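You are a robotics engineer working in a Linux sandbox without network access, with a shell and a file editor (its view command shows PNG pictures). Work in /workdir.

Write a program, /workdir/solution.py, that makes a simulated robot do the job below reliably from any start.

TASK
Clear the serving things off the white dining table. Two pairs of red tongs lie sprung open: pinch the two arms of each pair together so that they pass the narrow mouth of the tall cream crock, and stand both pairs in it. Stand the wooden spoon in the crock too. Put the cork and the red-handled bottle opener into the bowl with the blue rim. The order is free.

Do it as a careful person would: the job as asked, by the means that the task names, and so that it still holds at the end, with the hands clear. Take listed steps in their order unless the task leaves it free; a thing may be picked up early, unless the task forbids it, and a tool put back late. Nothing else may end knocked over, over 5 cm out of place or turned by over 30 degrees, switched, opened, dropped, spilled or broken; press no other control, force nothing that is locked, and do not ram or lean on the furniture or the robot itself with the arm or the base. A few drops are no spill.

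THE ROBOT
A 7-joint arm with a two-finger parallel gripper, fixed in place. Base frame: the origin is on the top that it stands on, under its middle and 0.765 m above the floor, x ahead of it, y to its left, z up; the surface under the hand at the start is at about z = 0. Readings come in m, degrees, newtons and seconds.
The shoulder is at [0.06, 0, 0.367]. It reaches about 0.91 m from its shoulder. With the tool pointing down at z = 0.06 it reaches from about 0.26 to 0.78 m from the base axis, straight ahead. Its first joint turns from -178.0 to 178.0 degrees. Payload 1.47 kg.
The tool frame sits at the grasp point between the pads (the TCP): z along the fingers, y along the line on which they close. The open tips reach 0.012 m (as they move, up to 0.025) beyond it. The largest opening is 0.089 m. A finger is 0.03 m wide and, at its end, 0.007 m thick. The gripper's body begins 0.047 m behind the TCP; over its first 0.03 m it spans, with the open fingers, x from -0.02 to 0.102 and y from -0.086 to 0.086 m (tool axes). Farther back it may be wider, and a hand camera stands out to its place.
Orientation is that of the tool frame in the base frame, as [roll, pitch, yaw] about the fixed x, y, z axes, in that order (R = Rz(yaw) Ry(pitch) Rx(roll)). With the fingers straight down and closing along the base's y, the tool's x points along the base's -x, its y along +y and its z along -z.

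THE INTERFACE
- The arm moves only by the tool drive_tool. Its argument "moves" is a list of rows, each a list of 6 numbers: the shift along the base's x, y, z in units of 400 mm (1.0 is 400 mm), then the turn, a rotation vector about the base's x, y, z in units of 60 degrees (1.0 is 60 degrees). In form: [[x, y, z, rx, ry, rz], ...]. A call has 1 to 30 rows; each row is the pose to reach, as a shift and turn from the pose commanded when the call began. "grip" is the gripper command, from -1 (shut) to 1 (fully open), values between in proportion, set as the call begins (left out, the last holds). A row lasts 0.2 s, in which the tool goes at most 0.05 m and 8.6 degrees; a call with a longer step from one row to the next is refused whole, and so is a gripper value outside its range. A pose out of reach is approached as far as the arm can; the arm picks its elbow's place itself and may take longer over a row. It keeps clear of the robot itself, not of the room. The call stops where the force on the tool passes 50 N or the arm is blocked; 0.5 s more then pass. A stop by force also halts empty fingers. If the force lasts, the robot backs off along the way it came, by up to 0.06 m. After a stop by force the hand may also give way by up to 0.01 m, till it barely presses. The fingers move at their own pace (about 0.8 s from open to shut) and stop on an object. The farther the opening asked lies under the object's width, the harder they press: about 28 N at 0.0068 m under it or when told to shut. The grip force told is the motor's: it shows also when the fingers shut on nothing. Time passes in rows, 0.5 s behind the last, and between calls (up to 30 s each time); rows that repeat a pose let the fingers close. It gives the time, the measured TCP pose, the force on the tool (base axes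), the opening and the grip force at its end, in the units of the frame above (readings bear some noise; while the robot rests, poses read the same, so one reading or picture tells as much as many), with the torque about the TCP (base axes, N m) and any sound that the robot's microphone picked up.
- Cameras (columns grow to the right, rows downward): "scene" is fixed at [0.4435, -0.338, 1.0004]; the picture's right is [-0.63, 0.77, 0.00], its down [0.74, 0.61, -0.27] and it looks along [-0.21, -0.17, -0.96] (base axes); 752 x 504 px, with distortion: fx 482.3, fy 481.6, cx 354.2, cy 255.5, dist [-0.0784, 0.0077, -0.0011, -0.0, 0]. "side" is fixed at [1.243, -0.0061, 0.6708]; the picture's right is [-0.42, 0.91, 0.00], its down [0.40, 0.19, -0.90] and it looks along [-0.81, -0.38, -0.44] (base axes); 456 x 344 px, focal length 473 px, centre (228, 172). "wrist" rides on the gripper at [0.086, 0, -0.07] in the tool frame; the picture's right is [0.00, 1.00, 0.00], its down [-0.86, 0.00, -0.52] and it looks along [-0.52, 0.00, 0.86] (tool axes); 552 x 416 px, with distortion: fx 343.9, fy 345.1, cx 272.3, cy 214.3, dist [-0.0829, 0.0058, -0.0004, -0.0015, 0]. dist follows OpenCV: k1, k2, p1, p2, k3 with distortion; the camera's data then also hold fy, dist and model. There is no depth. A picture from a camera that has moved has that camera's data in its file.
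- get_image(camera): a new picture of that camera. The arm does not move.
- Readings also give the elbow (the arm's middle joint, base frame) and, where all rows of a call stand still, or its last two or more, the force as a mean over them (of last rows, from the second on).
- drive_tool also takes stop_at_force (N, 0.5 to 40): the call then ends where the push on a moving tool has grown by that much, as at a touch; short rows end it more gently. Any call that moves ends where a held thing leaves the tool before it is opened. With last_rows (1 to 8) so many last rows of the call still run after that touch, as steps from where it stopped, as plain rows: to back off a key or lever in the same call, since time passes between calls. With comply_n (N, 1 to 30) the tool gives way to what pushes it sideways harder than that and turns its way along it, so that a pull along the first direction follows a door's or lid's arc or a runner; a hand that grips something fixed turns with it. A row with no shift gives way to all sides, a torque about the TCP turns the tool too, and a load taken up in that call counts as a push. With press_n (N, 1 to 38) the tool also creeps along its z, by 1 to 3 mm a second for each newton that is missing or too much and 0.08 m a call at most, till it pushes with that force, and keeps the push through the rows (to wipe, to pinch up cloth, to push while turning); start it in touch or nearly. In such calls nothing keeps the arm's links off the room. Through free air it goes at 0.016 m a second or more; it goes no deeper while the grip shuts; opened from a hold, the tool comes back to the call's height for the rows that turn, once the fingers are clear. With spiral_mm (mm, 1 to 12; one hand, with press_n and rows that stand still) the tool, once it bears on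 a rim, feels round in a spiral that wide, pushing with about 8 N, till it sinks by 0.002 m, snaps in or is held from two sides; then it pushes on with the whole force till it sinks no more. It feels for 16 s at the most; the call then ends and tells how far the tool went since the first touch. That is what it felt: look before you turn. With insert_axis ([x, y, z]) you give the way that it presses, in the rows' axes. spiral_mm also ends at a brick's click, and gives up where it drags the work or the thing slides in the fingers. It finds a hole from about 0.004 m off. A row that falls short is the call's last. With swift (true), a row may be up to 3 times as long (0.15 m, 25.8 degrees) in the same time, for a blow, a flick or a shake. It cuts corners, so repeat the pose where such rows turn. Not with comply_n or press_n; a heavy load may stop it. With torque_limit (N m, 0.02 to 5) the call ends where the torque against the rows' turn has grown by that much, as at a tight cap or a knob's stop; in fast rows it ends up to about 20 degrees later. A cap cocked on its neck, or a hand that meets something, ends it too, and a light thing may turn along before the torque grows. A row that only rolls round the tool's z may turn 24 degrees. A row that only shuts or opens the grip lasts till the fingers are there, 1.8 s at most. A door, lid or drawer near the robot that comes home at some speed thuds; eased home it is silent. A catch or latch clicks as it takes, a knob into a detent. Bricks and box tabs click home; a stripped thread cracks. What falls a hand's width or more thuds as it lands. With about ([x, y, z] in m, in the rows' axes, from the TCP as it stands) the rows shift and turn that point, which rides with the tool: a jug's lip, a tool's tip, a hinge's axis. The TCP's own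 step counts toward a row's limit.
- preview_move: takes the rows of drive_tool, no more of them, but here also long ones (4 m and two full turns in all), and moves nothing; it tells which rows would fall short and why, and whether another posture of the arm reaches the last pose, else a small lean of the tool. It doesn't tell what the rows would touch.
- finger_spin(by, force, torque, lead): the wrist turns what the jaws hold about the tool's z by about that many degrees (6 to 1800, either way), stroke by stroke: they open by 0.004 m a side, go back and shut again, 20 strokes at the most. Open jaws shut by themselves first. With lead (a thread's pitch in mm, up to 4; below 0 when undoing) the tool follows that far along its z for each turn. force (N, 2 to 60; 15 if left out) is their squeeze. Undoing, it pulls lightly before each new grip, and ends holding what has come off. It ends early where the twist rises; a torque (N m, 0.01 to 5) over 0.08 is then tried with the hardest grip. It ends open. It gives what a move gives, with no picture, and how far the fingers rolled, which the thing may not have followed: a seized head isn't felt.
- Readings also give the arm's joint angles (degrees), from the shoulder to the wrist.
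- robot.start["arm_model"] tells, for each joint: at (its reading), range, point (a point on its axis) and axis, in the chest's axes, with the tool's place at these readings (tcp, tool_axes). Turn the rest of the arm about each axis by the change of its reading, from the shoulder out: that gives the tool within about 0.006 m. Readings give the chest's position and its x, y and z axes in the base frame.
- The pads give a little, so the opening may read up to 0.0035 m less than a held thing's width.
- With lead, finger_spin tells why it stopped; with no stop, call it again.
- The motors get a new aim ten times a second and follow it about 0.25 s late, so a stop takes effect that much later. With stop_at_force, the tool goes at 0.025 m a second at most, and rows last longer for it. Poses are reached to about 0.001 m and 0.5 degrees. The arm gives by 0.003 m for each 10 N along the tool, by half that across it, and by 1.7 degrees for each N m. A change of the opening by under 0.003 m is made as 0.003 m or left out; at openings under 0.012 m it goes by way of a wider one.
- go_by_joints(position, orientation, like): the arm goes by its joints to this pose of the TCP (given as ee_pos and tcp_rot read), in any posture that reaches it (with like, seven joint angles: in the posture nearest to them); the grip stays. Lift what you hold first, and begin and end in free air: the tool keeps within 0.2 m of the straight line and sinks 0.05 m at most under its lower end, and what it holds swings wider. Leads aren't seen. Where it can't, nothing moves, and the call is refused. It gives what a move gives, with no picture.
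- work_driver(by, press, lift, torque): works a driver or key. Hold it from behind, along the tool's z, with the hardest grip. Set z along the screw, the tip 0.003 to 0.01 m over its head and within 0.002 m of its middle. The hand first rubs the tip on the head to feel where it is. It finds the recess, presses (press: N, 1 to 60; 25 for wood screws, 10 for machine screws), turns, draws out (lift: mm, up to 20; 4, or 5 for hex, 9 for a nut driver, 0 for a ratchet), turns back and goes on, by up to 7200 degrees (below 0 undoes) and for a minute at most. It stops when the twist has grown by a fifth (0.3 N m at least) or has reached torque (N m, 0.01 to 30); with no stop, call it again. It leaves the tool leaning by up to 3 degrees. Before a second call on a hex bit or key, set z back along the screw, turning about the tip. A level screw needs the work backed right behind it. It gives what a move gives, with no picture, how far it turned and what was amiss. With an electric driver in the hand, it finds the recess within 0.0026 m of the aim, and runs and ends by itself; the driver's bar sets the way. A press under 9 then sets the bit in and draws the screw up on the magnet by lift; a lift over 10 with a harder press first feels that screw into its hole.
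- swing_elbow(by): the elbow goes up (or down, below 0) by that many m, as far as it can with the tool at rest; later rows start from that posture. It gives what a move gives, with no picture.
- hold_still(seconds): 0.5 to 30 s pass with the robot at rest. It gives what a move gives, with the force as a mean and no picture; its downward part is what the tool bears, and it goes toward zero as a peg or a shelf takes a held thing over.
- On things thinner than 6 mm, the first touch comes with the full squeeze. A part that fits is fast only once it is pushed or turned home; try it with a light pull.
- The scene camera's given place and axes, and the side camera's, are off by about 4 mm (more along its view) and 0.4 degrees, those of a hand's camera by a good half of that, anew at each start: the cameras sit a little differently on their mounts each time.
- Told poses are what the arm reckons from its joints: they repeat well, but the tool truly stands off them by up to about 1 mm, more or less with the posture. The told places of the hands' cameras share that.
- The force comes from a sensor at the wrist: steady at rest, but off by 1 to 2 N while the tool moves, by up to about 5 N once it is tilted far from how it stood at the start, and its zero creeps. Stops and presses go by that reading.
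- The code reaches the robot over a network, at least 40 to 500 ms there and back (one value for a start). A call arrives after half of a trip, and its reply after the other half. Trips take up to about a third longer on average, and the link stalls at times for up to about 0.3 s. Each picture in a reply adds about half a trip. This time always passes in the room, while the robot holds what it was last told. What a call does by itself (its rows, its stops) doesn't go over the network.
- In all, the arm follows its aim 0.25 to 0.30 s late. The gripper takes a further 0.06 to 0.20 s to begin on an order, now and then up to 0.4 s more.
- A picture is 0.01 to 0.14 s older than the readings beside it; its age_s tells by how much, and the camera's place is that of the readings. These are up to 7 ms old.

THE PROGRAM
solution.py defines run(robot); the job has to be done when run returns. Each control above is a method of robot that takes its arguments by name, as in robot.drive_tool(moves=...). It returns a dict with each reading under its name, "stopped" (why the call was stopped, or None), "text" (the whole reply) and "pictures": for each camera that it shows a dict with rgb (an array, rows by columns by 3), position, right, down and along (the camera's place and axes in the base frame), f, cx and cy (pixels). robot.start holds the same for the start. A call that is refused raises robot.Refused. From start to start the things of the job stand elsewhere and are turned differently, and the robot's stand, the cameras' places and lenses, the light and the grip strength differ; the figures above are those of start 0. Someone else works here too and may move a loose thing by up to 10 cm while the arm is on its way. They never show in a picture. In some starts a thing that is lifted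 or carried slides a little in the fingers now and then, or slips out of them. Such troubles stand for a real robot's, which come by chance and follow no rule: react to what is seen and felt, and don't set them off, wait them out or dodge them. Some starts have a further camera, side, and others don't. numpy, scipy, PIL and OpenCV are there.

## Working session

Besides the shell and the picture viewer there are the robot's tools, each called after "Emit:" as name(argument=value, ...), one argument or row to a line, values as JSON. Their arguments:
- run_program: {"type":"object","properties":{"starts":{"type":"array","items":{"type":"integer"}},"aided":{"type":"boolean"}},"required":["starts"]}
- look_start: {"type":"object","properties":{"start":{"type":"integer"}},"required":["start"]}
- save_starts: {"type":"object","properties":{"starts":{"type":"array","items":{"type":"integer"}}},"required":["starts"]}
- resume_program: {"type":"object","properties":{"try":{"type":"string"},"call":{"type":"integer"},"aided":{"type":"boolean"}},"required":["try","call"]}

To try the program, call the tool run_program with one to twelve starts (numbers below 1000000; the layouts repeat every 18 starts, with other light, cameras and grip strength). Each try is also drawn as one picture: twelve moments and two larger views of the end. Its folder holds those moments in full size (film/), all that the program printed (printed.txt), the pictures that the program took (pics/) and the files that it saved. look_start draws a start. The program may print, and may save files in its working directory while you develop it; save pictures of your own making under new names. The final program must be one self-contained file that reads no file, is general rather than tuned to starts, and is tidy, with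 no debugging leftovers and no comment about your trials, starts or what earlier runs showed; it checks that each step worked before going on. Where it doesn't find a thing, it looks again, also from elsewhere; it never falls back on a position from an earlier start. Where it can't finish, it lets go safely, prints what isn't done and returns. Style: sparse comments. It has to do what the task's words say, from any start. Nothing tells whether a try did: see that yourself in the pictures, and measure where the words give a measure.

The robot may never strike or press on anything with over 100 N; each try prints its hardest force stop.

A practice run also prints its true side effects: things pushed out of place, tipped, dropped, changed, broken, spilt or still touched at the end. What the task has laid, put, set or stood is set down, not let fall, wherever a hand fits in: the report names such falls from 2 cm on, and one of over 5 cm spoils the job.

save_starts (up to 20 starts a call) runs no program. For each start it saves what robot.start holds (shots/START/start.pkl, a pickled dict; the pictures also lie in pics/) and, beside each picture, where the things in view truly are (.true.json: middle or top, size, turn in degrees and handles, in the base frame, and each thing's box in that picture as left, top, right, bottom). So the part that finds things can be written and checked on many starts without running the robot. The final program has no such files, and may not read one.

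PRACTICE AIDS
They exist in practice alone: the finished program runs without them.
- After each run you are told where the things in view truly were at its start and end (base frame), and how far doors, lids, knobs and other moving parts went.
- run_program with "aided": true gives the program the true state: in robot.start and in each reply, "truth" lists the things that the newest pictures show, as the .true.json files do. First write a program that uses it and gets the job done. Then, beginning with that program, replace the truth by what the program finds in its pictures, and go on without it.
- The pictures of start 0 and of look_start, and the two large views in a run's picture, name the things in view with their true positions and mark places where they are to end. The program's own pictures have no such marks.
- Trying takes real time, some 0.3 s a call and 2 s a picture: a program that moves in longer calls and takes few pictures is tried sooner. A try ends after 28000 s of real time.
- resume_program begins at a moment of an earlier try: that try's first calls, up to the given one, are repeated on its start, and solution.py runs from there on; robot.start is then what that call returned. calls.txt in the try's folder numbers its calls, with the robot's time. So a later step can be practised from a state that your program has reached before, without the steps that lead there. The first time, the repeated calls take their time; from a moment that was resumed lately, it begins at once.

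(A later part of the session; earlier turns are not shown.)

View /workdir/v/ov0.jpg

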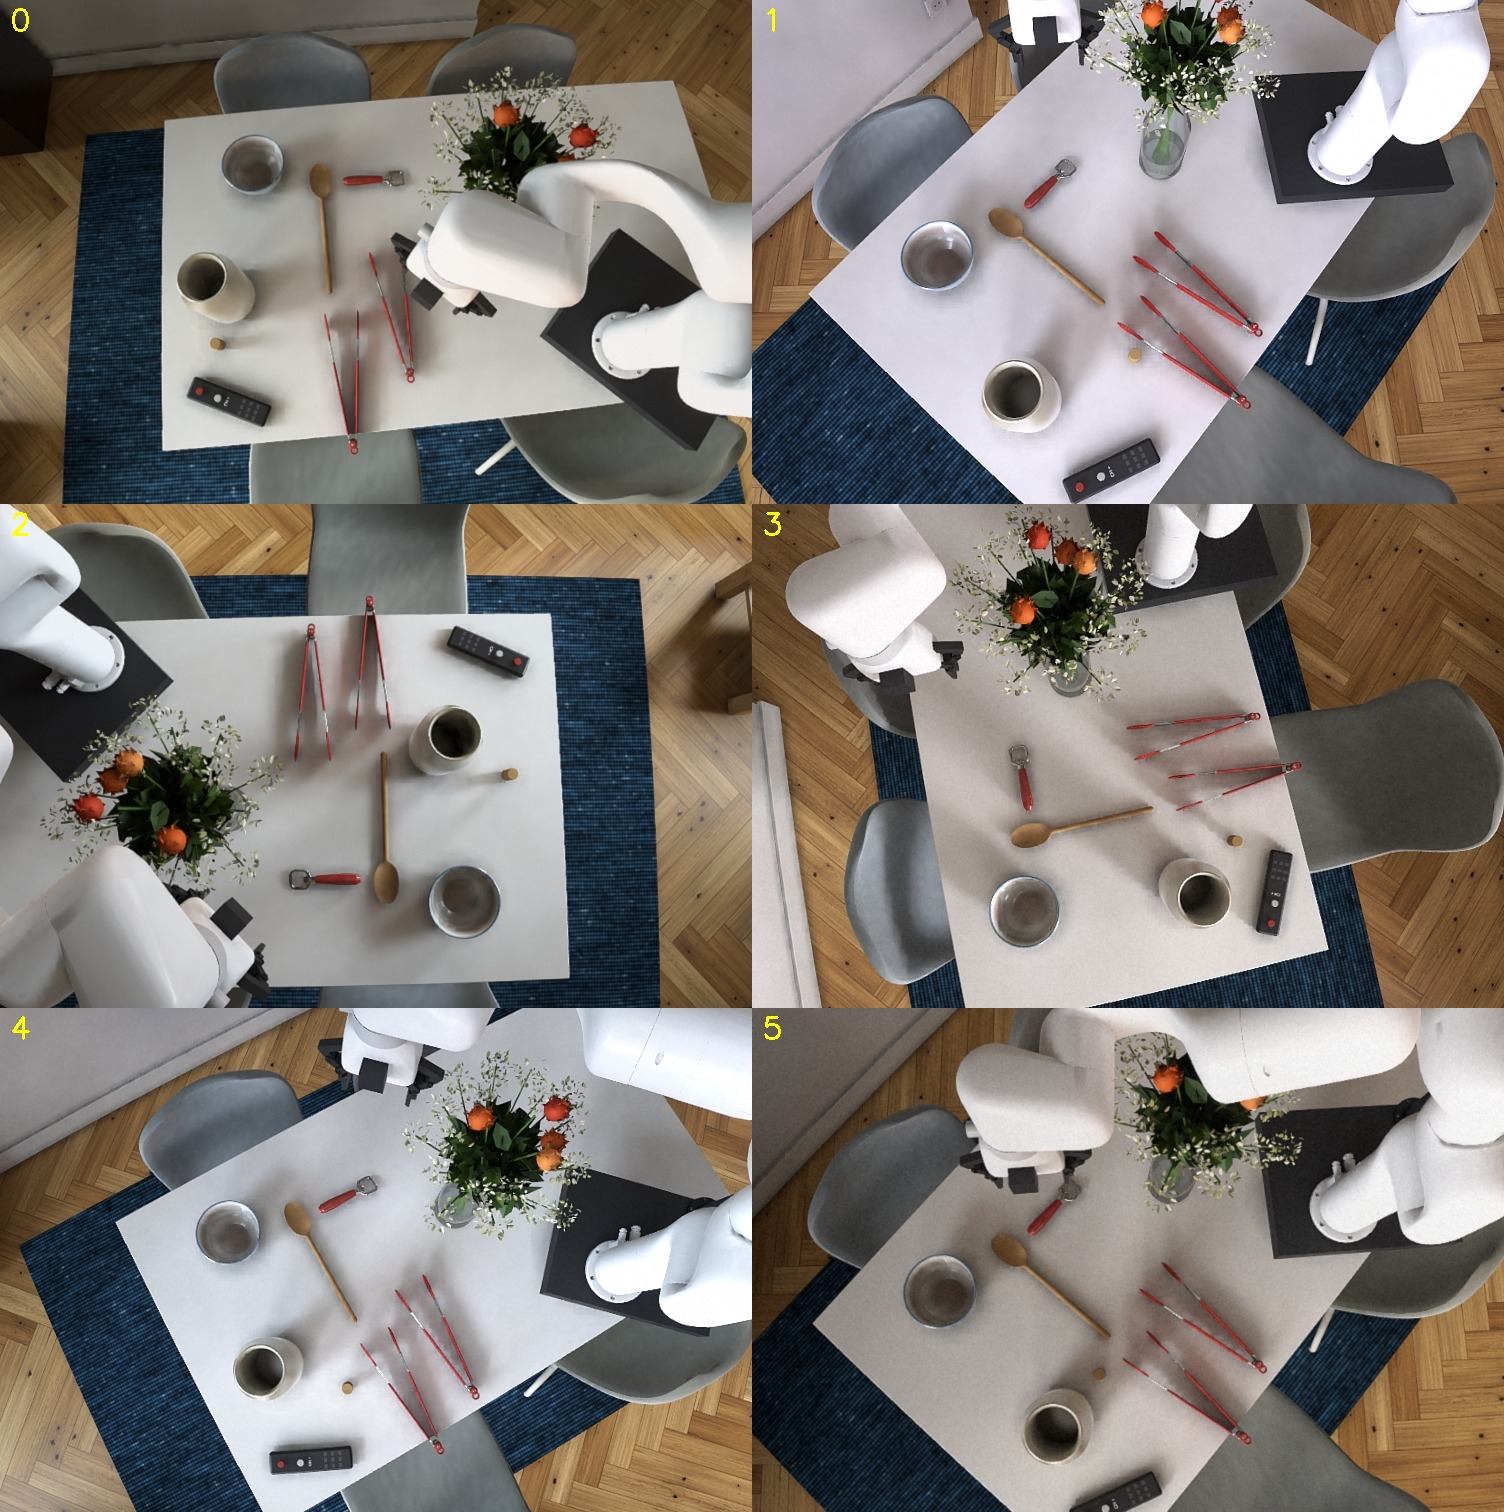

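View /workdir/v/ov1.jpg

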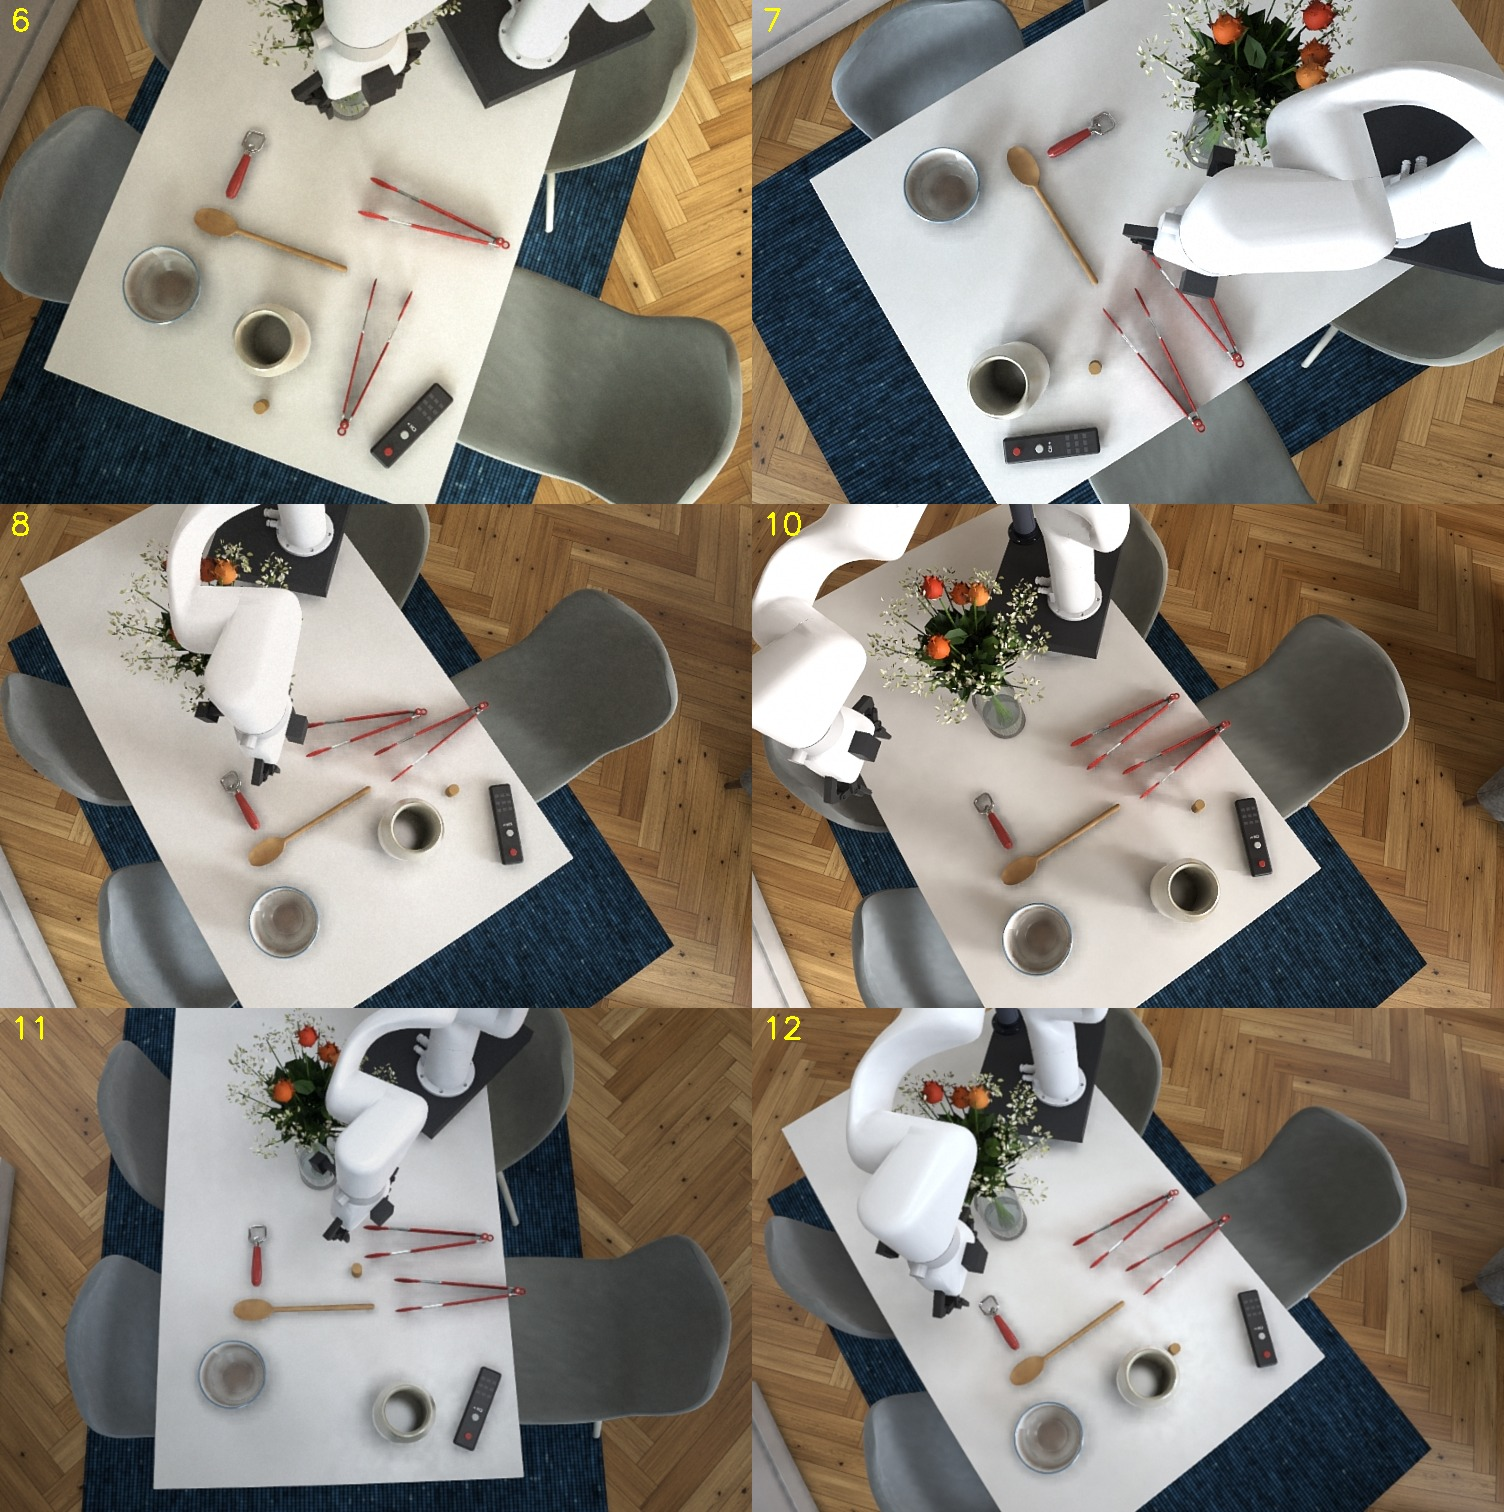

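View /workdir/v/ov2.jpg

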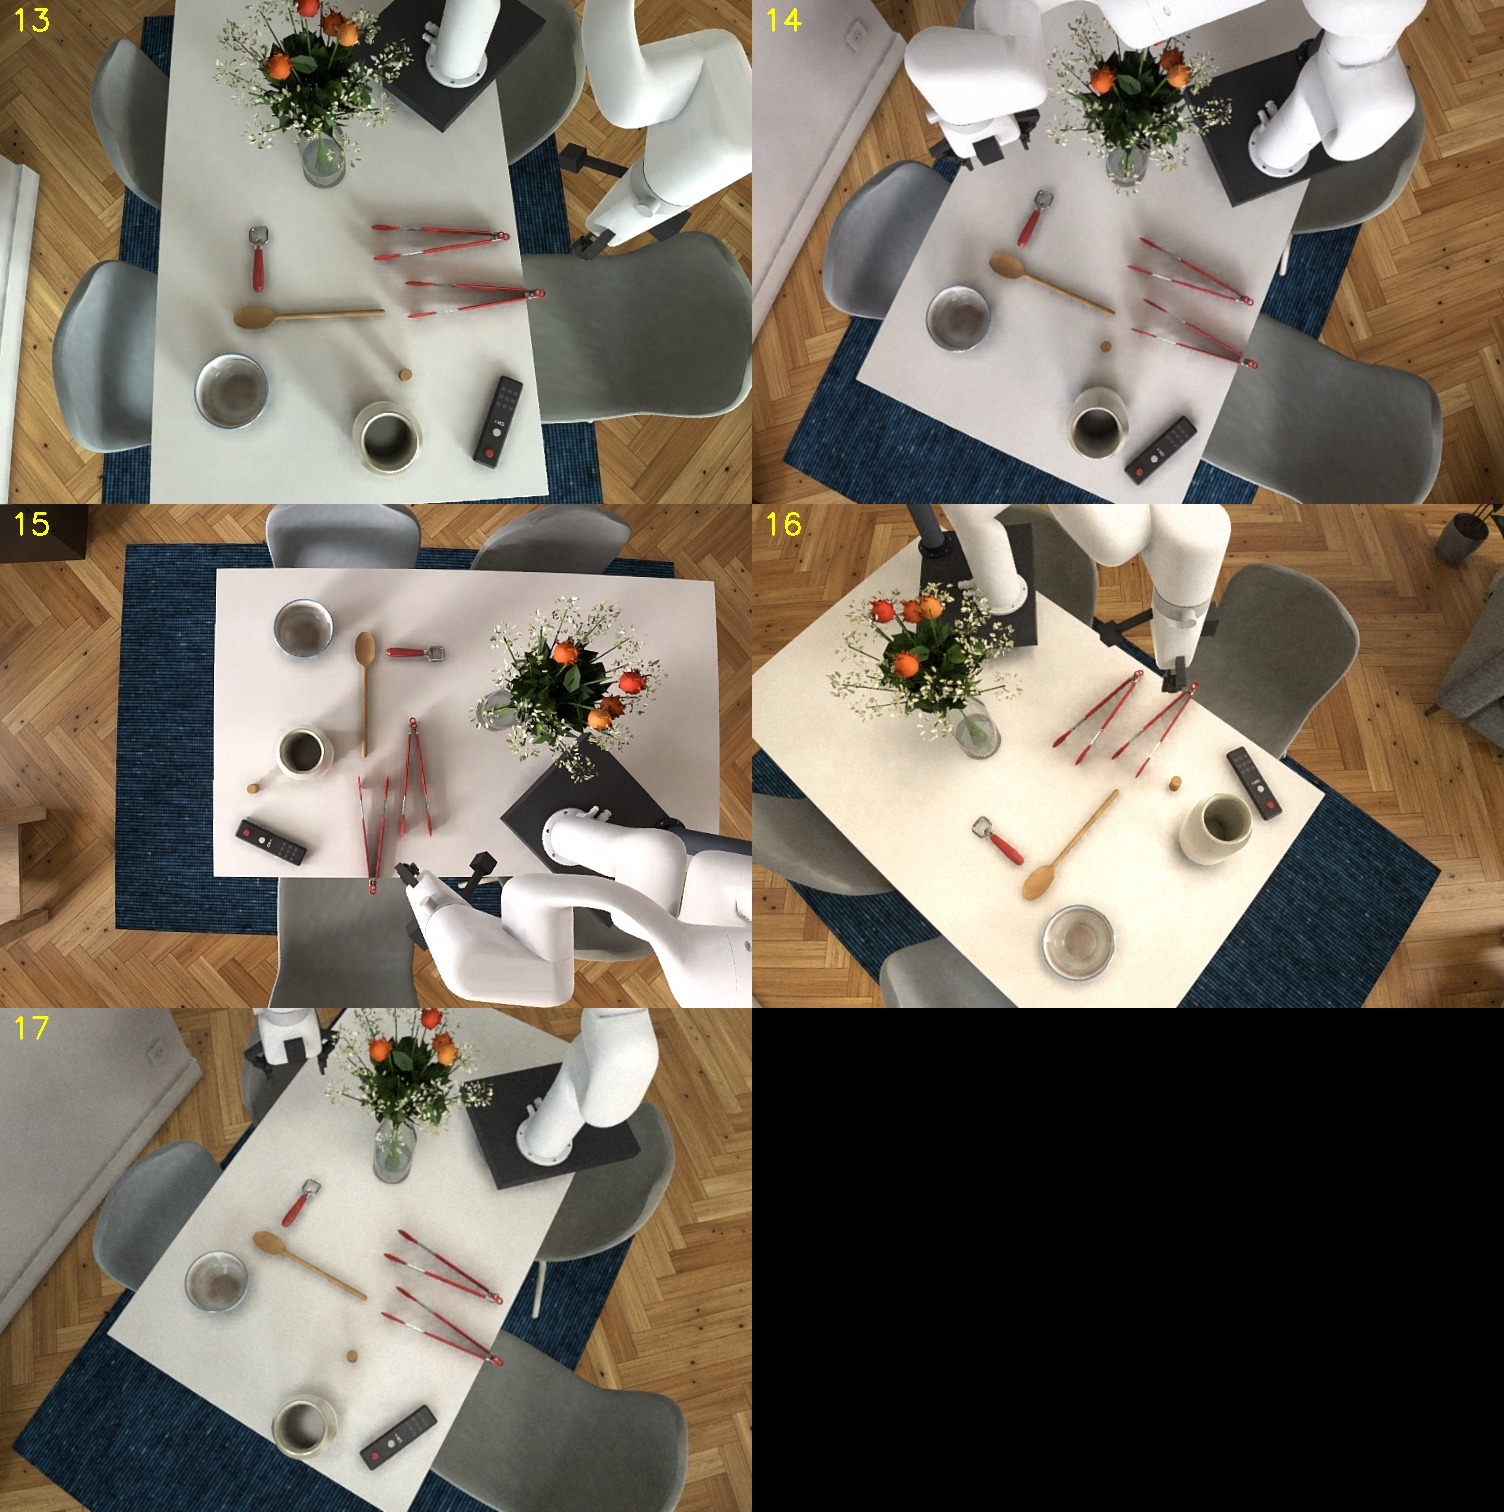

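```bash
cd /workdir; cat > dev/ov2.py <<'E'
import pickle, json, glob, os, cv2, numpy as np
S={i:pickle.load(open(f'shots/{i}/start.pkl','rb')) for i in range(18) if i!=9}
ims=[cv2.resize(S[i]['pictures']['side']['rgb'][:,:,::-1],(456,344)) for i in (1,2,3,4,6,8,13,15,16)]
cv2.imwrite('v/side.jpg',np.vstack([np.hstack(ims[j:j+3]) for j in (0,3,6)]),[1,92])
ims=[S[i]['pictures']['wrist']['rgb'][:,:,::-1] for i in (0,3,6,7,8,11)]
cv2.imwrite('v/wrist.jpg',np.vstack([np.hstack(ims[j:j+3]) for j in (0,3)]),[1,92])
for i in S: 
    p=S[i]['pictures']['side']; print(i,p['position'],p['along'],p['f'],p['rgb'].shape, S[i]['pictures']['scene']['f'],S[i]['pictures']['wrist']['dist'], S[i]['pictures']['wrist']['position']-S[i]['ee_pos'],S[i]['pictures']['wrist']['along'],S[i]['grip_width'])
E
python3 dev/ov2.py
```

```text
0 [ 1.243  -0.0061  0.6708] [-0.8128 -0.3771 -0.444 ] 472.6 (344, 456, 3) 482.3 [-0.0829  0.0058 -0.0004 -0.0015  0.    ] [-0.0861 -0.0007  0.0696] [ 5.150e-01  5.000e-04 -8.572e-01] 0.0888
1 [0.656  0.189  0.5396] [-0.5177 -0.7141 -0.4713] 369.1 (344, 456, 3) 531.6 [-0.0829  0.0058 -0.0004 -0.0015  0.    ] [-0.0846 -0.0005  0.0698] [ 0.5182  0.0013 -0.8553] 0.0888
2 [-0.3044 -1.0176  0.4948] [ 0.6838  0.5734 -0.4514] 467.0 (344, 456, 3) 516.1 [-0.0829  0.0058 -0.0004 -0.0015  0.    ] [-0.0849 -0.0002  0.0697] [ 5.172e-01  7.000e-04 -8.559e-01] 0.0888
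3 [1.0128 0.8289 0.6021] [-0.4686 -0.7956 -0.384 ] 472.6 (344, 456, 3) 491.7 [-0.0829  0.0058 -0.0004 -0.0015  0.    ] [-0.0851  0.0009  0.0697] [ 5.173e-01  4.000e-04 -8.558e-01] 0.0888
4 [-0.5031 -0.8005  0.3953] [ 0.9011  0.3131 -0.2999] 433.7 (344, 456, 3) 483.1 [-0.0829  0.0058 -0.0004 -0.0015  0.    ] [-0.0852  0.0012  0.0697] [ 5.153e-01 -1.000e-04 -8.569e-01] 0.0888
5 [-0.4885 -0.8853  0.355 ] [ 0.8471  0.4774 -0.2337] 440.5 (344, 456, 3) 543.0 [-0.0829  0.0058 -0.0004 -0.0015  0.    ] [-0.0847 -0.0003  0.0697] [ 0.5165 -0.0017 -0.8563] 0.089
6 [0.7319 0.132  0.5516] [-0.6024 -0.6503 -0.4628] 397.5 (344, 456, 3) 585.0 [-0.0829  0.0058 -0.0004 -0.0015  0.    ] [-0.0859 -0.0006  0.0699] [ 0.5175 -0.     -0.8557] 0.0888
7 [0.7659 0.1295 0.4808] [-0.6515 -0.6332 -0.4179] 375.7 (344, 456, 3) 568.2 [-0.0829  0.0058 -0.0004 -0.0015  0.    ] [-0.0851  0.0009  0.0697] [ 5.172e-01 -1.000e-04 -8.558e-01] 0.089
8 [0.6697 0.2228 0.4168] [-0.5029 -0.7995 -0.3284] 419.5 (344, 456, 3) 475.5 [-0.0829  0.0058 -0.0004 -0.0015  0.    ] [-0.087  -0.0006  0.0695] [ 0.5162  0.0012 -0.8565] 0.0887
10 [ 0.9238 -0.1507  0.5242] [-0.8461 -0.2522 -0.4696] 377.2 (344, 456, 3) 459.9 [-0.0829  0.0058 -0.0004 -0.0015  0.    ] [-0.0866 -0.0002  0.0694] [ 0.5172  0.0029 -0.8558] 0.0887
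11 [0.5989 0.2755 0.418 ] [-0.4337 -0.8408 -0.324 ] 428.1 (344, 456, 3) 654.0 [-0.0829  0.0058 -0.0004 -0.0015  0.    ] [-0.0855 -0.0013  0.0695] [ 5.174e-01 -1.000e-04 -8.558e-01] 0.0887
12 [0.7102 0.1736 0.5164] [-0.6052 -0.6573 -0.4491] 372.1 (344, 456, 3) 460.1 [-0.0829  0.0058 -0.0004 -0.0015  0.    ] [-0.0844  0.      0.0695] [ 0.5162 -0.     -0.8565] 0.0888
13 [0.747  0.1405 0.5045] [-0.6281 -0.6414 -0.4406] 371.4 (344, 456, 3) 514.6 [-0.0829  0.0058 -0.0004 -0.0015  0.    ] [-0.0862 -0.0009  0.0695] [ 5.145e-01 -4.000e-04 -8.575e-01] 0.0889
14 [0.5863 0.2562 0.5135] [-0.4735 -0.7638 -0.4386] 381.4 (344, 456, 3) 476.0 [-0.0829  0.0058 -0.0004 -0.0015  0.    ] [-0.0866  0.0002  0.0697] [ 0.5181  0.002  -0.8553] 0.0889
15 [0.7618 0.5452 0.5871] [-0.4676 -0.8078 -0.3588] 472.6 (344, 456, 3) 434.6 [-0.0829  0.0058 -0.0004 -0.0015  0.    ] [-0.0855  0.0011  0.0694] [ 0.518   0.0021 -0.8553] 0.0889
16 [-0.3114 -1.0049  0.4995] [ 0.6654  0.5949 -0.451 ] 446.9 (344, 456, 3) 467.5 [-0.0829  0.0058 -0.0004 -0.0015  0.    ] [-0.0846 -0.0003  0.0694] [ 5.175e-01  2.000e-04 -8.557e-01] 0.0888
17 [0.9358 0.0347 0.3916] [-0.786  -0.541  -0.2991] 377.0 (344, 456, 3) 477.2 [-0.0829  0.0058 -0.0004 -0.0015  0.    ] [-0.0852 -0.0008  0.0698] [ 5.176e-01 -6.000e-04 -8.557e-01] 0.0887
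```

View /workdir/v/side.jpg

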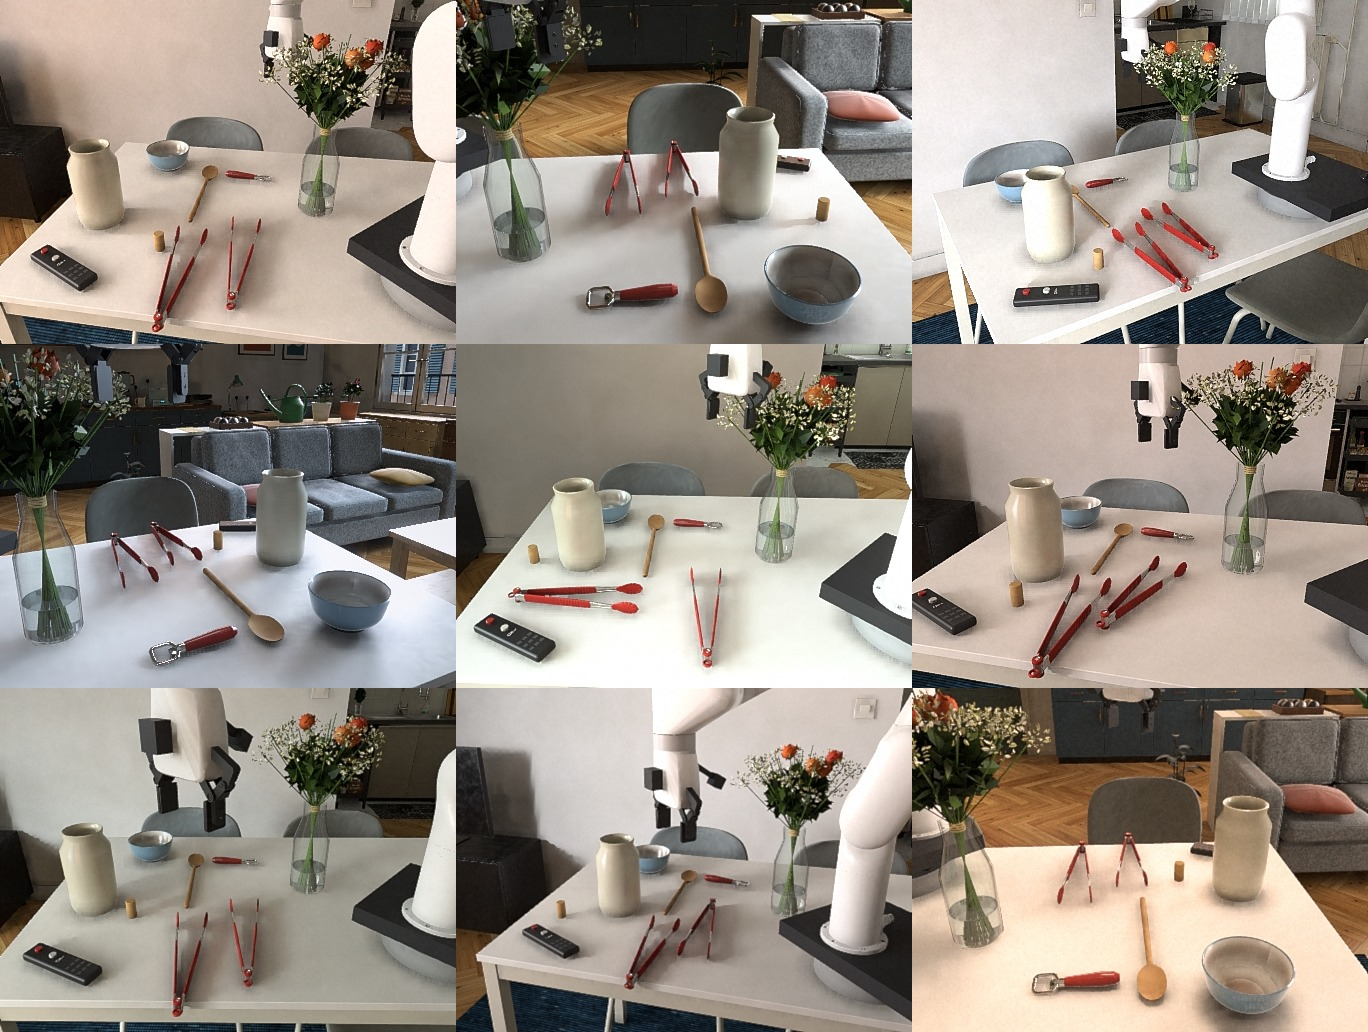

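View /workdir/v/wrist.jpg

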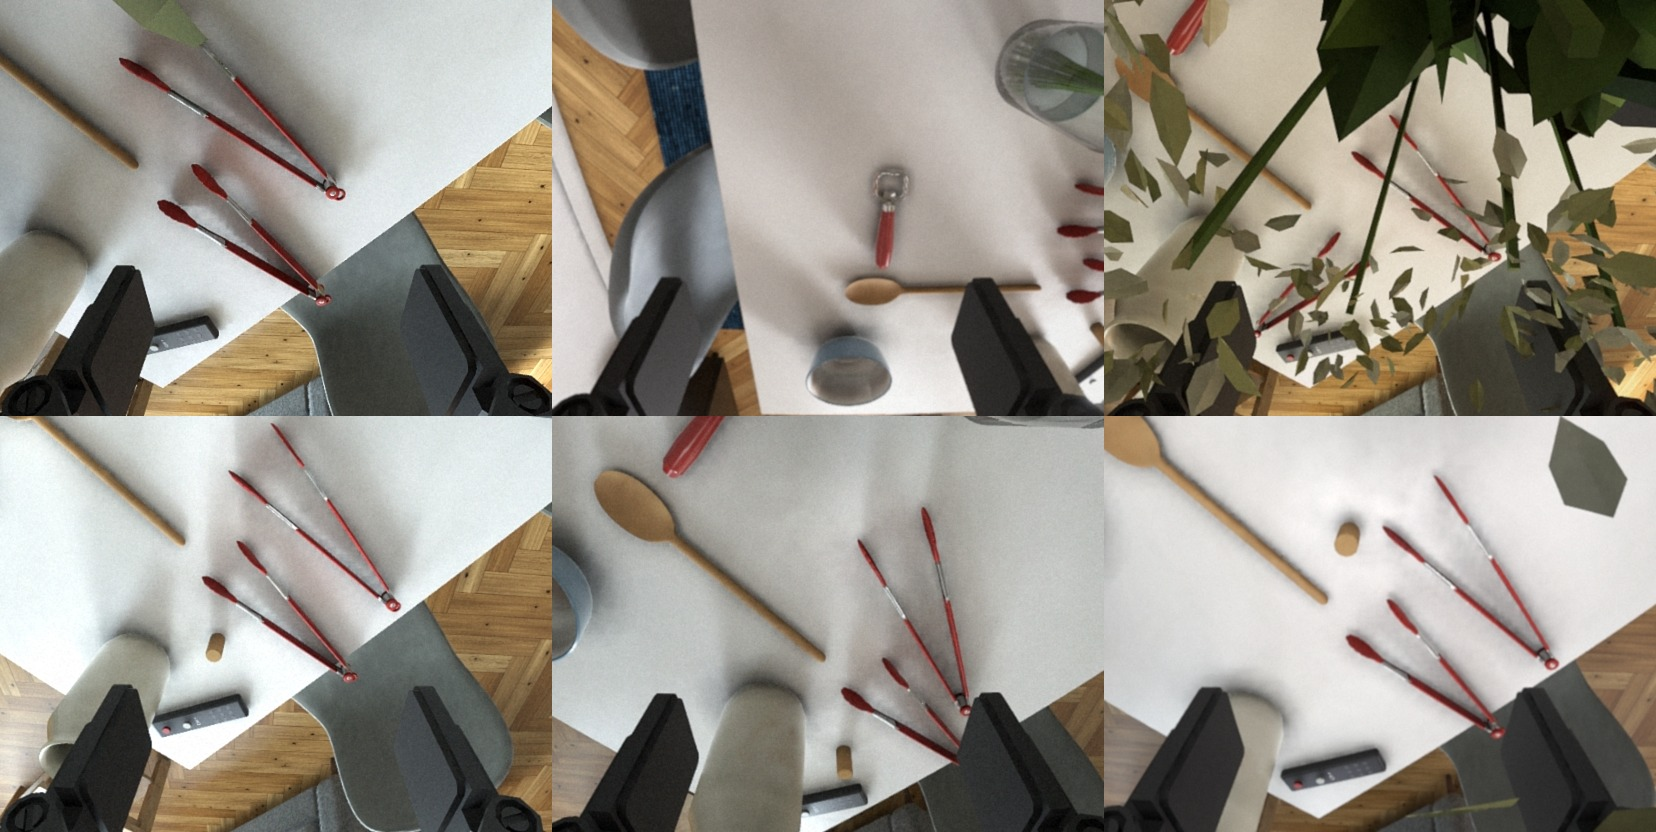

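```bash
cd /workdir; cat > dev/k0.py <<'E'
import pickle, numpy as np
from scipy.spatial.transform import Rotation as Rot
np.set_printoptions(precision=4,suppress=True,linewidth=150)
for i in (0,1,3,13):
    s=pickle.load(open(f'shots/{i}/start.pkl','rb')); m=s['arm_model']
    at=np.radians(m['at']); P=np.array(m['point'])+s['chest position']; A=np.array(m['axis']); 
    T=np.eye(4); pts=[];ax=[]
    for j in range(7):
        pts.append(T[:3,:3]@P[j]+T[:3,3]); ax.append(T[:3,:3]@A[j])
        R=Rot.from_rotvec(A[j]/np.linalg.norm(A[j])*-at[j]).as_matrix(); M=np.eye(4); M[:3,:3]=R; M[:3,3]=P[j]-R@P[j]; T=T@M
    print(i,np.hstack([pts,ax]), T[:3,:3]@(np.array(m['tcp'])+s['chest position'])+T[:3,3], T[:3,:3]@np.array(m['tool_axes']).T, m['range'],sep='\n')
E
python3 dev/k0.py | head -30
cat > solution.py <<'E'
import numpy as np, time, pickle
from scipy.spatial.transform import Rotation as Rot
def run(robot):
    st={'r':robot.start}
    log=[]
    def rep(tag,r):
        print(tag,r['time'],r['ee_pos'],r['tcp_rot'],r['joint angles'],r['force'],r['grip_width'],r['stopped'],list(r.get('pictures',{})))
        log.append((tag,{k:v for k,v in r.items() if k!='pictures'}))
    def line(p,R,**kw):
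        r=st['r']; p0=np.array(r['ee_pos']); R0=Rot.from_euler('xyz',r['tcp_rot'],degrees=True)
        d=np.array(p)-p0; w=(R*R0.inv()).as_rotvec(degrees=True)
        n=int(max(np.linalg.norm(d)/.04,np.linalg.norm(w)/7))+1
        rows=[list(np.r_[d/.4,w/60]*(k+1)/n) for k in range(n)]
        st['r']=robot.drive_tool(moves=rows,**kw); rep('line',st['r'])
    def pic(c='wrist'):
        r=robot.get_image(camera=c); print(c,list(r))
    def ori(yaw,tilt): return Rot.from_euler('z',yaw,degrees=True)*Rot.from_euler('y',tilt,degrees=True)*Rot.from_euler('xyz',[180,0,180],degrees=True)
    t=time.time()
    line([.45,-.25,.35],ori(0,0)); print(st['r']['text'])
    print(robot.preview_move(moves=[[0,0,-.5,0,0,0],[2,0,-.5,0,0,0]]))
    line([.36,-.33,.2],ori(-45,31)); pic()
    line([.385,-.37,.1],ori(-45,31)); pic()
    line([.46,-.32,.1],ori(-45,31)); pic()
    line([.44,-.26,.08],ori(-45,0)); pic()
    line([.37,-.35,.08],ori(-45,0)); pic()
    line([.37,-.35,.33],ori(-45,0)); pic()
    line([.40,-.59,.3],ori(-55,20)); pic()
    line([.42,-.62,.25],ori(-55,10)); pic()
    line([.35,-.6,.33],ori(-55,0)); pic()
    line([.18,-.62,.3],ori(-75,0)); pic()
    line([.18,-.70,.15],ori(-75,0)); pic();pic('scene');pic('side')
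    line([.18,-.62,.35],ori(-75,0))
    line([.45,-.25,.35],ori(0,0))
    r=robot.swing_elbow(by=-.1); rep('swing',r); print(r['text']); st['r']=r
    line([.45,-.2,.35],ori(0,0))
    line([.45,-.25,.35],ori(0,0))
    line([.45,-.25,.35],ori(0,0))
    r=robot.go_by_joints(position=[.45,-.25,.35],orientation=[180,0,180],like=[10,20,-40,115,10,70,150]); rep('gbj',r); print(r['text']); st['r']=r
    line([.45,-.25,.35],ori(0,0))
    line([.45,-.15,.35],ori(0,0))
    line([.45,-.25,.35],ori(0,0))
    print(time.time()-t)
    pickle.dump(log,open('log.pkl','wb'))
E
```

```text
0
[[ 0.06    0.      0.3672  0.      0.      1.    ]
 [ 0.06    0.      0.3672 -0.      1.      0.    ]
 [ 0.06    0.0001  0.6603 -0.     -0.0001  1.    ]
 [ 0.1125 -0.      0.6602 -0.      1.0001 -0.    ]
 [ 0.0349 -0.      1.0027 -0.      0.0001  1.    ]
 [ 0.0349 -0.      1.0027 -0.0001  1.     -0.0001]
 [-0.0411  0.      1.0997 -0.     -0.      1.    ]]
[-0.0411 -0.      1.2495]
[[-1.      0.0001 -0.    ]
 [-0.0001 -1.     -0.    ]
 [-0.     -0.      1.    ]]
[[-175.0, 175.0], [-116.0, 118.0], [-175.0, 175.0], [-3.0, 181.0], [-175.0, 175.0], [-95.0, 178.0], [-175.0, 175.0]]
1
[[ 0.06    0.      0.3669  0.      0.      1.    ]
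 [ 0.06    0.      0.3669  0.0001  1.      0.    ]
 [ 0.06    0.      0.6599  0.      0.      1.    ]
 [ 0.1125 -0.      0.6599  0.0001  1.      0.    ]
 [ 0.0351 -0.      1.0025  0.0001 -0.      1.    ]
 [ 0.0351 -0.      1.0025  0.0002  1.      0.0001]
 [-0.0409 -0.      1.0995  0.0001 -0.0001  1.    ]]
[-0.0409  0.      1.2493]
[[-1.     -0.0002  0.0001]
 [ 0.0002 -1.     -0.0001]
 [ 0.0001 -0.0001  1.    ]]
[[-175.0, 175.0], [-116.0, 118.0], [-175.0, 175.0], [-3.0, 181.0], [-175.0, 175.0], [-95.0, 178.0], [-175.0, 175.0]]
3
[[ 0.0599  0.0001  0.3669  0.      0.      1.    ]
 [ 0.0599  0.0001  0.3669  0.0001  1.      0.    ]
 [ 0.0599  0.0001  0.6599  0.     -0.      1.    ]
```

Emit:
run_program(
  starts=[13],
  aided=true,
)

```text
start 13: the program ran to its end; ended at 52 s after 36 calls; force stops 0; side effects: none; picture: runs/002_start13/film.png
truly, at the start (base frame, m): wine cork middle [0.399, -0.542, 0.022], turned 76.0 degrees; breakfast bowl middle [0.184, -0.778, 0.033], turned 135.0 degrees; bottle opener middle [0.028, -0.566, 0.012], turned 135.0 degrees; wooden spoon middle [0.184, -0.58, 0.008], turned -135.0 degrees; crock top [0.437, -0.648, 0.005], turned -53.0 degrees; tongs middle [0.41, -0.346, 0.013], turned -135.0 degrees; tongs middle [0.283, -0.304, 0.015], turned -135.0 degrees; television remote middle [0.587, -0.488, 0.009], turned -160.0 degrees; remote channel button middle [0.594, -0.507, 0.022], slid to -0.0 (shut 0.0, open 0.002)
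truly, at the end (base frame, m): wine cork middle [0.399, -0.542, 0.022], turned 76.0 degrees; breakfast bowl middle [0.184, -0.778, 0.033], turned 135.0 degrees; bottle opener middle [0.028, -0.566, 0.012], turned 135.0 degrees; wooden spoon middle [0.184, -0.58, 0.008], turned -135.0 degrees; crock top [0.437, -0.648, 0.005], turned -53.0 degrees; tongs middle [0.41, -0.346, 0.013], turned -135.0 degrees; tongs middle [0.283, -0.304, 0.015], turned -135.0 degrees; television remote middle [0.587, -0.488, 0.009], turned -160.0 degrees; remote channel button middle [0.594, -0.507, 0.022], slid to -0.0 (shut 0.0, open 0.002)
truly, parts that move: remote channel button slides from 0 (shut) to 2 (open) mm: -0 at the start, -0 to -0 on the way, -0 at the end; remote power button slides from 0 (shut) to 2 (open) mm: -0 at the start, -0 to -0 on the way, -0 at the end
xt', 'taken', 'truth', 'pictures']
line 30.2 [0.1805, -0.7003, 0.151] [-179.6, 0.1, 104.7] [-64.1, 70.3, -41.6, 44.9, 39.9, 74.8, 162.2] [-0.2, 0.0, 0.0] 0.0889 None []
wrist ['stopped', 'text', 'taken', 'truth', 'pictures']
scene ['stopped', 'text', 'taken', 'truth', 'pictures']
side ['stopped', 'text', 'taken', 'truth', 'pictures']
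line 34.7 [0.1802, -0.6207, 0.3494] [179.8, 0.0, 105.2] [-50.0, 42.3, -49.9, 65.6, 31.3, 85.0, 160.3] [-0.3, -0.1, -0.2] 0.0889 None []
line 38.0 [0.45, -0.2484, 0.3501] [-179.8, -0.1, -179.7] [8.9, -2.9, -40.5, 115.6, -2.3, 66.6, 149.1] [-0.5, 0.1, 0.0] 0.0889 None []
swing 40.3 [0.4501, -0.2497, 0.3501] [-179.8, 0.0, -179.8] [62.3, -34.3, -79.3, 113.4, -34.9, 76.5, 174.2] [-0.1, 0.0, 0.1] 0.0889 None []
time: 40.3
ee_pos: [0.4501, -0.2497, 0.3501]
tcp_rot: [-179.8, 0.0, -179.8]
force: [-0.1, 0.0, 0.1]
ft_torque: [0.0, -0.01, 0.0]
grip_width: 0.0889
finger_force: 0.0
joint angles: [62.3, -34.3, -79.3, 113.4, -34.9, 76.5, 174.2]
elbow: [0.033, -0.1631, 0.6148]
out of reach, approached as far as the arm can: row 1
chest position: [-0.0001, 0.0002, 0.3671]
chest axes: [[1.0, 0.0, 0.0], [0.0, 1.0, 0.0], [0.0, 0.0, 1.0]]
line 41.6 [0.4494, -0.2, 0.3498] [-179.9, -0.1, 179.9] [55.1, -28.0, -71.0, 119.3, -27.9, 72.6, 175.4] [-0.1, -0.1, 0.2] 0.0889 None []
line 43.1 [0.4506, -0.2498, 0.3502] [179.6, 0.2, 180.0] [54.1, -16.2, -80.2, 114.8, -16.7, 68.9, 160.4] [-0.2, 0.2, -0.2] 0.0889 None []
line 44.2 [0.4499, -0.2502, 0.35] [-180.0, -0.1, 180.0] [54.1, -15.9, -80.1, 114.8, -16.9, 69.0, 160.6] [-0.1, -0.1, -0.2] 0.0889 None []
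gbj 46.4 [0.4503, -0.2507, 0.3498] [-179.7, -0.1, -180.0] [-2.8, -2.2, -29.4, 115.4, -1.5, 66.5, 148.4] [-0.1, 0.1, 0.2] 0.0889 None []
time: 46.4
ee_pos: [0.4503, -0.2507, 0.3498]
tcp_rot: [-179.7, -0.1, -180.0]
force: [-0.1, 0.1, 0.2]
ft_torque: [-0.01, 0.0, 0.0]
grip_width: 0.0889
finger_force: 0.1
joint angles: [-2.8, -2.2, -29.4, 115.4, -1.5, 66.5, 148.4]
elbow: [0.0929, -0.0269, 0.662]
chest position: [-0.0001, 0.0002, 0.3671]
chest axes: [[1.0, 0.0, 0.0], [0.0, 1.0, 0.0], [0.0, 0.0, 1.0]]
line 47.6 [0.4495, -0.2502, 0.3502] [179.6, 0.0, 180.0] [-2.8, -2.2, -29.6, 115.2, -0.8, 67.0, 147.9] [0.0, -0.1, 0.0] 0.0889 None []
line 49.1 [0.4497, -0.149, 0.3497] [-179.9, 0.4, 179.9] [1.6, -11.9, -21.0, 125.1, -4.6, 65.7, 163.0] [-0.5, 0.0, 0.0] 0.0889 None []
line 51.4 [0.451, -0.2491, 0.3502] [-180.0, -0.3, -179.8] [-3.8, -2.0, -28.3, 115.1, -1.3, 66.9, 148.3] [-0.4, -0.1, 0.0] 0.0889 None []
52.85342812538147
```

```bash
cd /workdir; ls runs/002_start13 runs/002_start13/pics | head -80; head -c 3500 runs/002_start13/printed.txt; head -20 runs/002_start13/calls.txt | cut -c1-200
```

```text
runs/002_start13:
calls.txt
film
film.png
log.pkl
pics
printed.txt
solution.py

runs/002_start13/pics:
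000_scene.json
000_scene.png
000_side.json
000_side.png
000_wrist.json
000_wrist.png
004_wrist.json
004_wrist.png
007_wrist.json
007_wrist.png
009_wrist.json
009_wrist.png
011_wrist.json
011_wrist.png
014_wrist.json
014_wrist.png
017_wrist.json
017_wrist.png
019_wrist.json
019_wrist.png
022_wrist.json
022_wrist.png
024_wrist.json
024_wrist.png
026_wrist.json
026_wrist.png
029_wrist.json
029_wrist.png
030_scene.json
030_scene.png
031_side.json
031_side.png
line 0.9 [0.45, -0.2497, 0.3504] [179.9, 0.0, -180.0] [-27.3, -2.0, -5.3, 115.4, -0.2, 66.7, 147.5] [0.2, 0.0, -0.3] 0.0889 None []
time: 0.9
ee_pos: [0.45, -0.2497, 0.3504]
tcp_rot: [179.9, 0.0, -180.0]
force: [0.2, 0.0, -0.3]
ft_torque: [0.01, 0.03, -0.01]
grip_width: 0.0889
finger_force: 0.0
joint angles: [-27.3, -2.0, -5.3, 115.4, -0.2, 66.7, 147.5]
elbow: [0.0952, -0.0229, 0.6621]
joints allow a turn about the tool's z of: [20.0, -320.0]
chest position: [-0.0001, 0.0002, 0.3671]
chest axes: [[1.0, 0.0, 0.0], [0.0, 1.0, 0.0], [0.0, 0.0, 1.0]]
{'stopped': None, 'text': 'would fall short: row 2 (row 2: the arm is stretched; short by 0.511 m and 0.0 degrees; no clear posture reaches the last pose from here)', 'would fall short': 'row 2 (row 2: the arm is stretched; short by 0.511 m and 0.0 degrees; no clear posture reaches the last pose from here)', 'truth': [{'name': 'wine cork', 'centre': [0.399, -0.542, 0.022], 'size': [0.023, 0.023, 0.044], 'yaw': 76.0, 'tilt': 0, 'foot_top_z': [0.0, 0.044]}, {'name': 'breakfast bowl', 'centre': [0.184, -0.778, 0.033], 'size': [0.136, 0.133, 0.066], 'yaw': 135.0, 'tilt': 0, 'foot_top_z': [0.0, 0.066]}, {'name': 'bottle opener', 'centre': [0.028, -0.566, 0.012], 'size': [0.14, 0.041, 0.023], 'yaw': 135.0, 'tilt': 0, 'foot_top_z': [0.0, 0.023], 'handles': [[0.05, -0.588, 0.011]]}, {'name':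 'wooden spoon', 'centre': [0.184, -0.58, 0.008], 'size': [0.299, 0.048, 0.016], 'yaw': -135.0, 'tilt': 0, 'foot_top_z': [0.0, 0.016], 'handles': [[0.226, -0.538, 0.006]]}, {'name': 'crock', 'top': [0.437, -0.648, 0.005], 'size': [0.071, 0.071], 'yaw': -53.0}, {'name': 'tongs', 'centre': [0.41, -0.346, 0.013], 'size': [0.269, 0.045, 0.03], 'yaw': -135.0, 'tilt': 2, 'foot_top_z': [-0.007, 0.032], 'handles': [[0.422, -0.313, 0.012]]}, {'name': 'tongs', 'centre': [0.283, -0.304, 0.015], 'size': [0.269, 0.045, 0.03], 'yaw': -135.0, 'tilt': 0, 'foot_top_z': [0.0, 0.03], 'handles': [[0.295, -0.271, 0.015]]}, {'name': 'television remote', 'centre': [0.587, -0.488, 0.009], 'size': [0.046, 0.17, 0.018], 'yaw': -160.0, 'tilt': 0, 'foot_top_z': [0.0, 0.018]}, {'name': 'remote channel button', 'centre': [0.594, -0.507, 0.022], 'handles': [[0.594, -0.507, 0.025]], 'moves': 'slides', 'axis': [0.0, 0.0, -1.0], 'now': -0.0, 'shut_open': [0.0, 0.002]}], 'pictures': {}}
line 3.8 [0.36, -0.3305, 0.2] [-180.0, -30.8, 135.0] [-34.9, 29.8, -14.6, 98.4, 4.9, 83.5, 173.5] [0.3, -0.2, 0.2] 0.0889 None []
wrist ['stopped', 'text', 'taken', 'truth', 'pictures']
line 6.7 [0.3851, -0.3695, 0.1006] [-180.0, -31.2, 135.1] [-38.7, 48.0, -12.2, 85.5, 6.8, 78.7, 172.2] [0.0, -0.3, -0.2] 0.0889 None []
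wrist ['stopped', 'text', 'taken', 'truth', 'pictures']
line 8.8 [0.4611, -0.3202, 0.1004] [-180.0, -31.2, 135.1] [-26.2, 53.4, -19.7, 77.6, 16.9, 83.5, 175.3] [0.0, -0.3, 0.0] 0.0889 None []
wrist ['stopped', 'text', 'taken', 'truth', 'pictures']
line 11.4 [0.4389, -0.2603, 0.0797] [179.9, 0.1, 134.9] [-0.9, 30.5, -31.1, 128.8, 33.5, 28.4, 166.5] [0.3, 0.0, 0.3] 0.0889 None []
wrist ['stopped', 'text', 'taken', 'truth', 'pictures']
line 13.4 [0.3705, -0.3505, 0.08] [179.8, 0.2, 134.9] [-14.1, 32.0, -32.3, 126.8, 35.1, 29.8, 151.6] [0.1, 0.1, 0.2] 0.0889 None []
wrist ['stopped', 'text', 'taken', 'truth', 'pictures']
line 17.3 [0.369, -0.3493, 0.329] [-179.6, 0.0, 134.8] [48.9, 4.3, -98.8, 117.3, 4.4, 63.4, 173.3] [0.1, 0.0, -0.1] 0.0889 None []
wrist ['stopped', 'text', 'taken', 'truth', 'pictures']
line 20.7 [0.3913, -0.5313, 0.3062] [179.5, -15.3, 11 0.9 s drive_tool
2 1.3 s preview_move
3 3.8 s drive_tool
4 4.2 s get_image
5 6.7 s drive_tool
6 7.0 s get_image
7 8.8 s drive_tool
8 9.2 s get_image
9 11.4 s drive_tool
10 11.8 s get_image
11 13.4 s drive_tool
12 13.8 s get_image
13 17.3 s drive_tool
14 17.6 s get_image
15 20.7 s drive_tool
16 21.0 s get_image
17 22.4 s drive_tool
18 22.8 s get_image
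19 24.5 s drive_tool
20 24.9 s get_image
```

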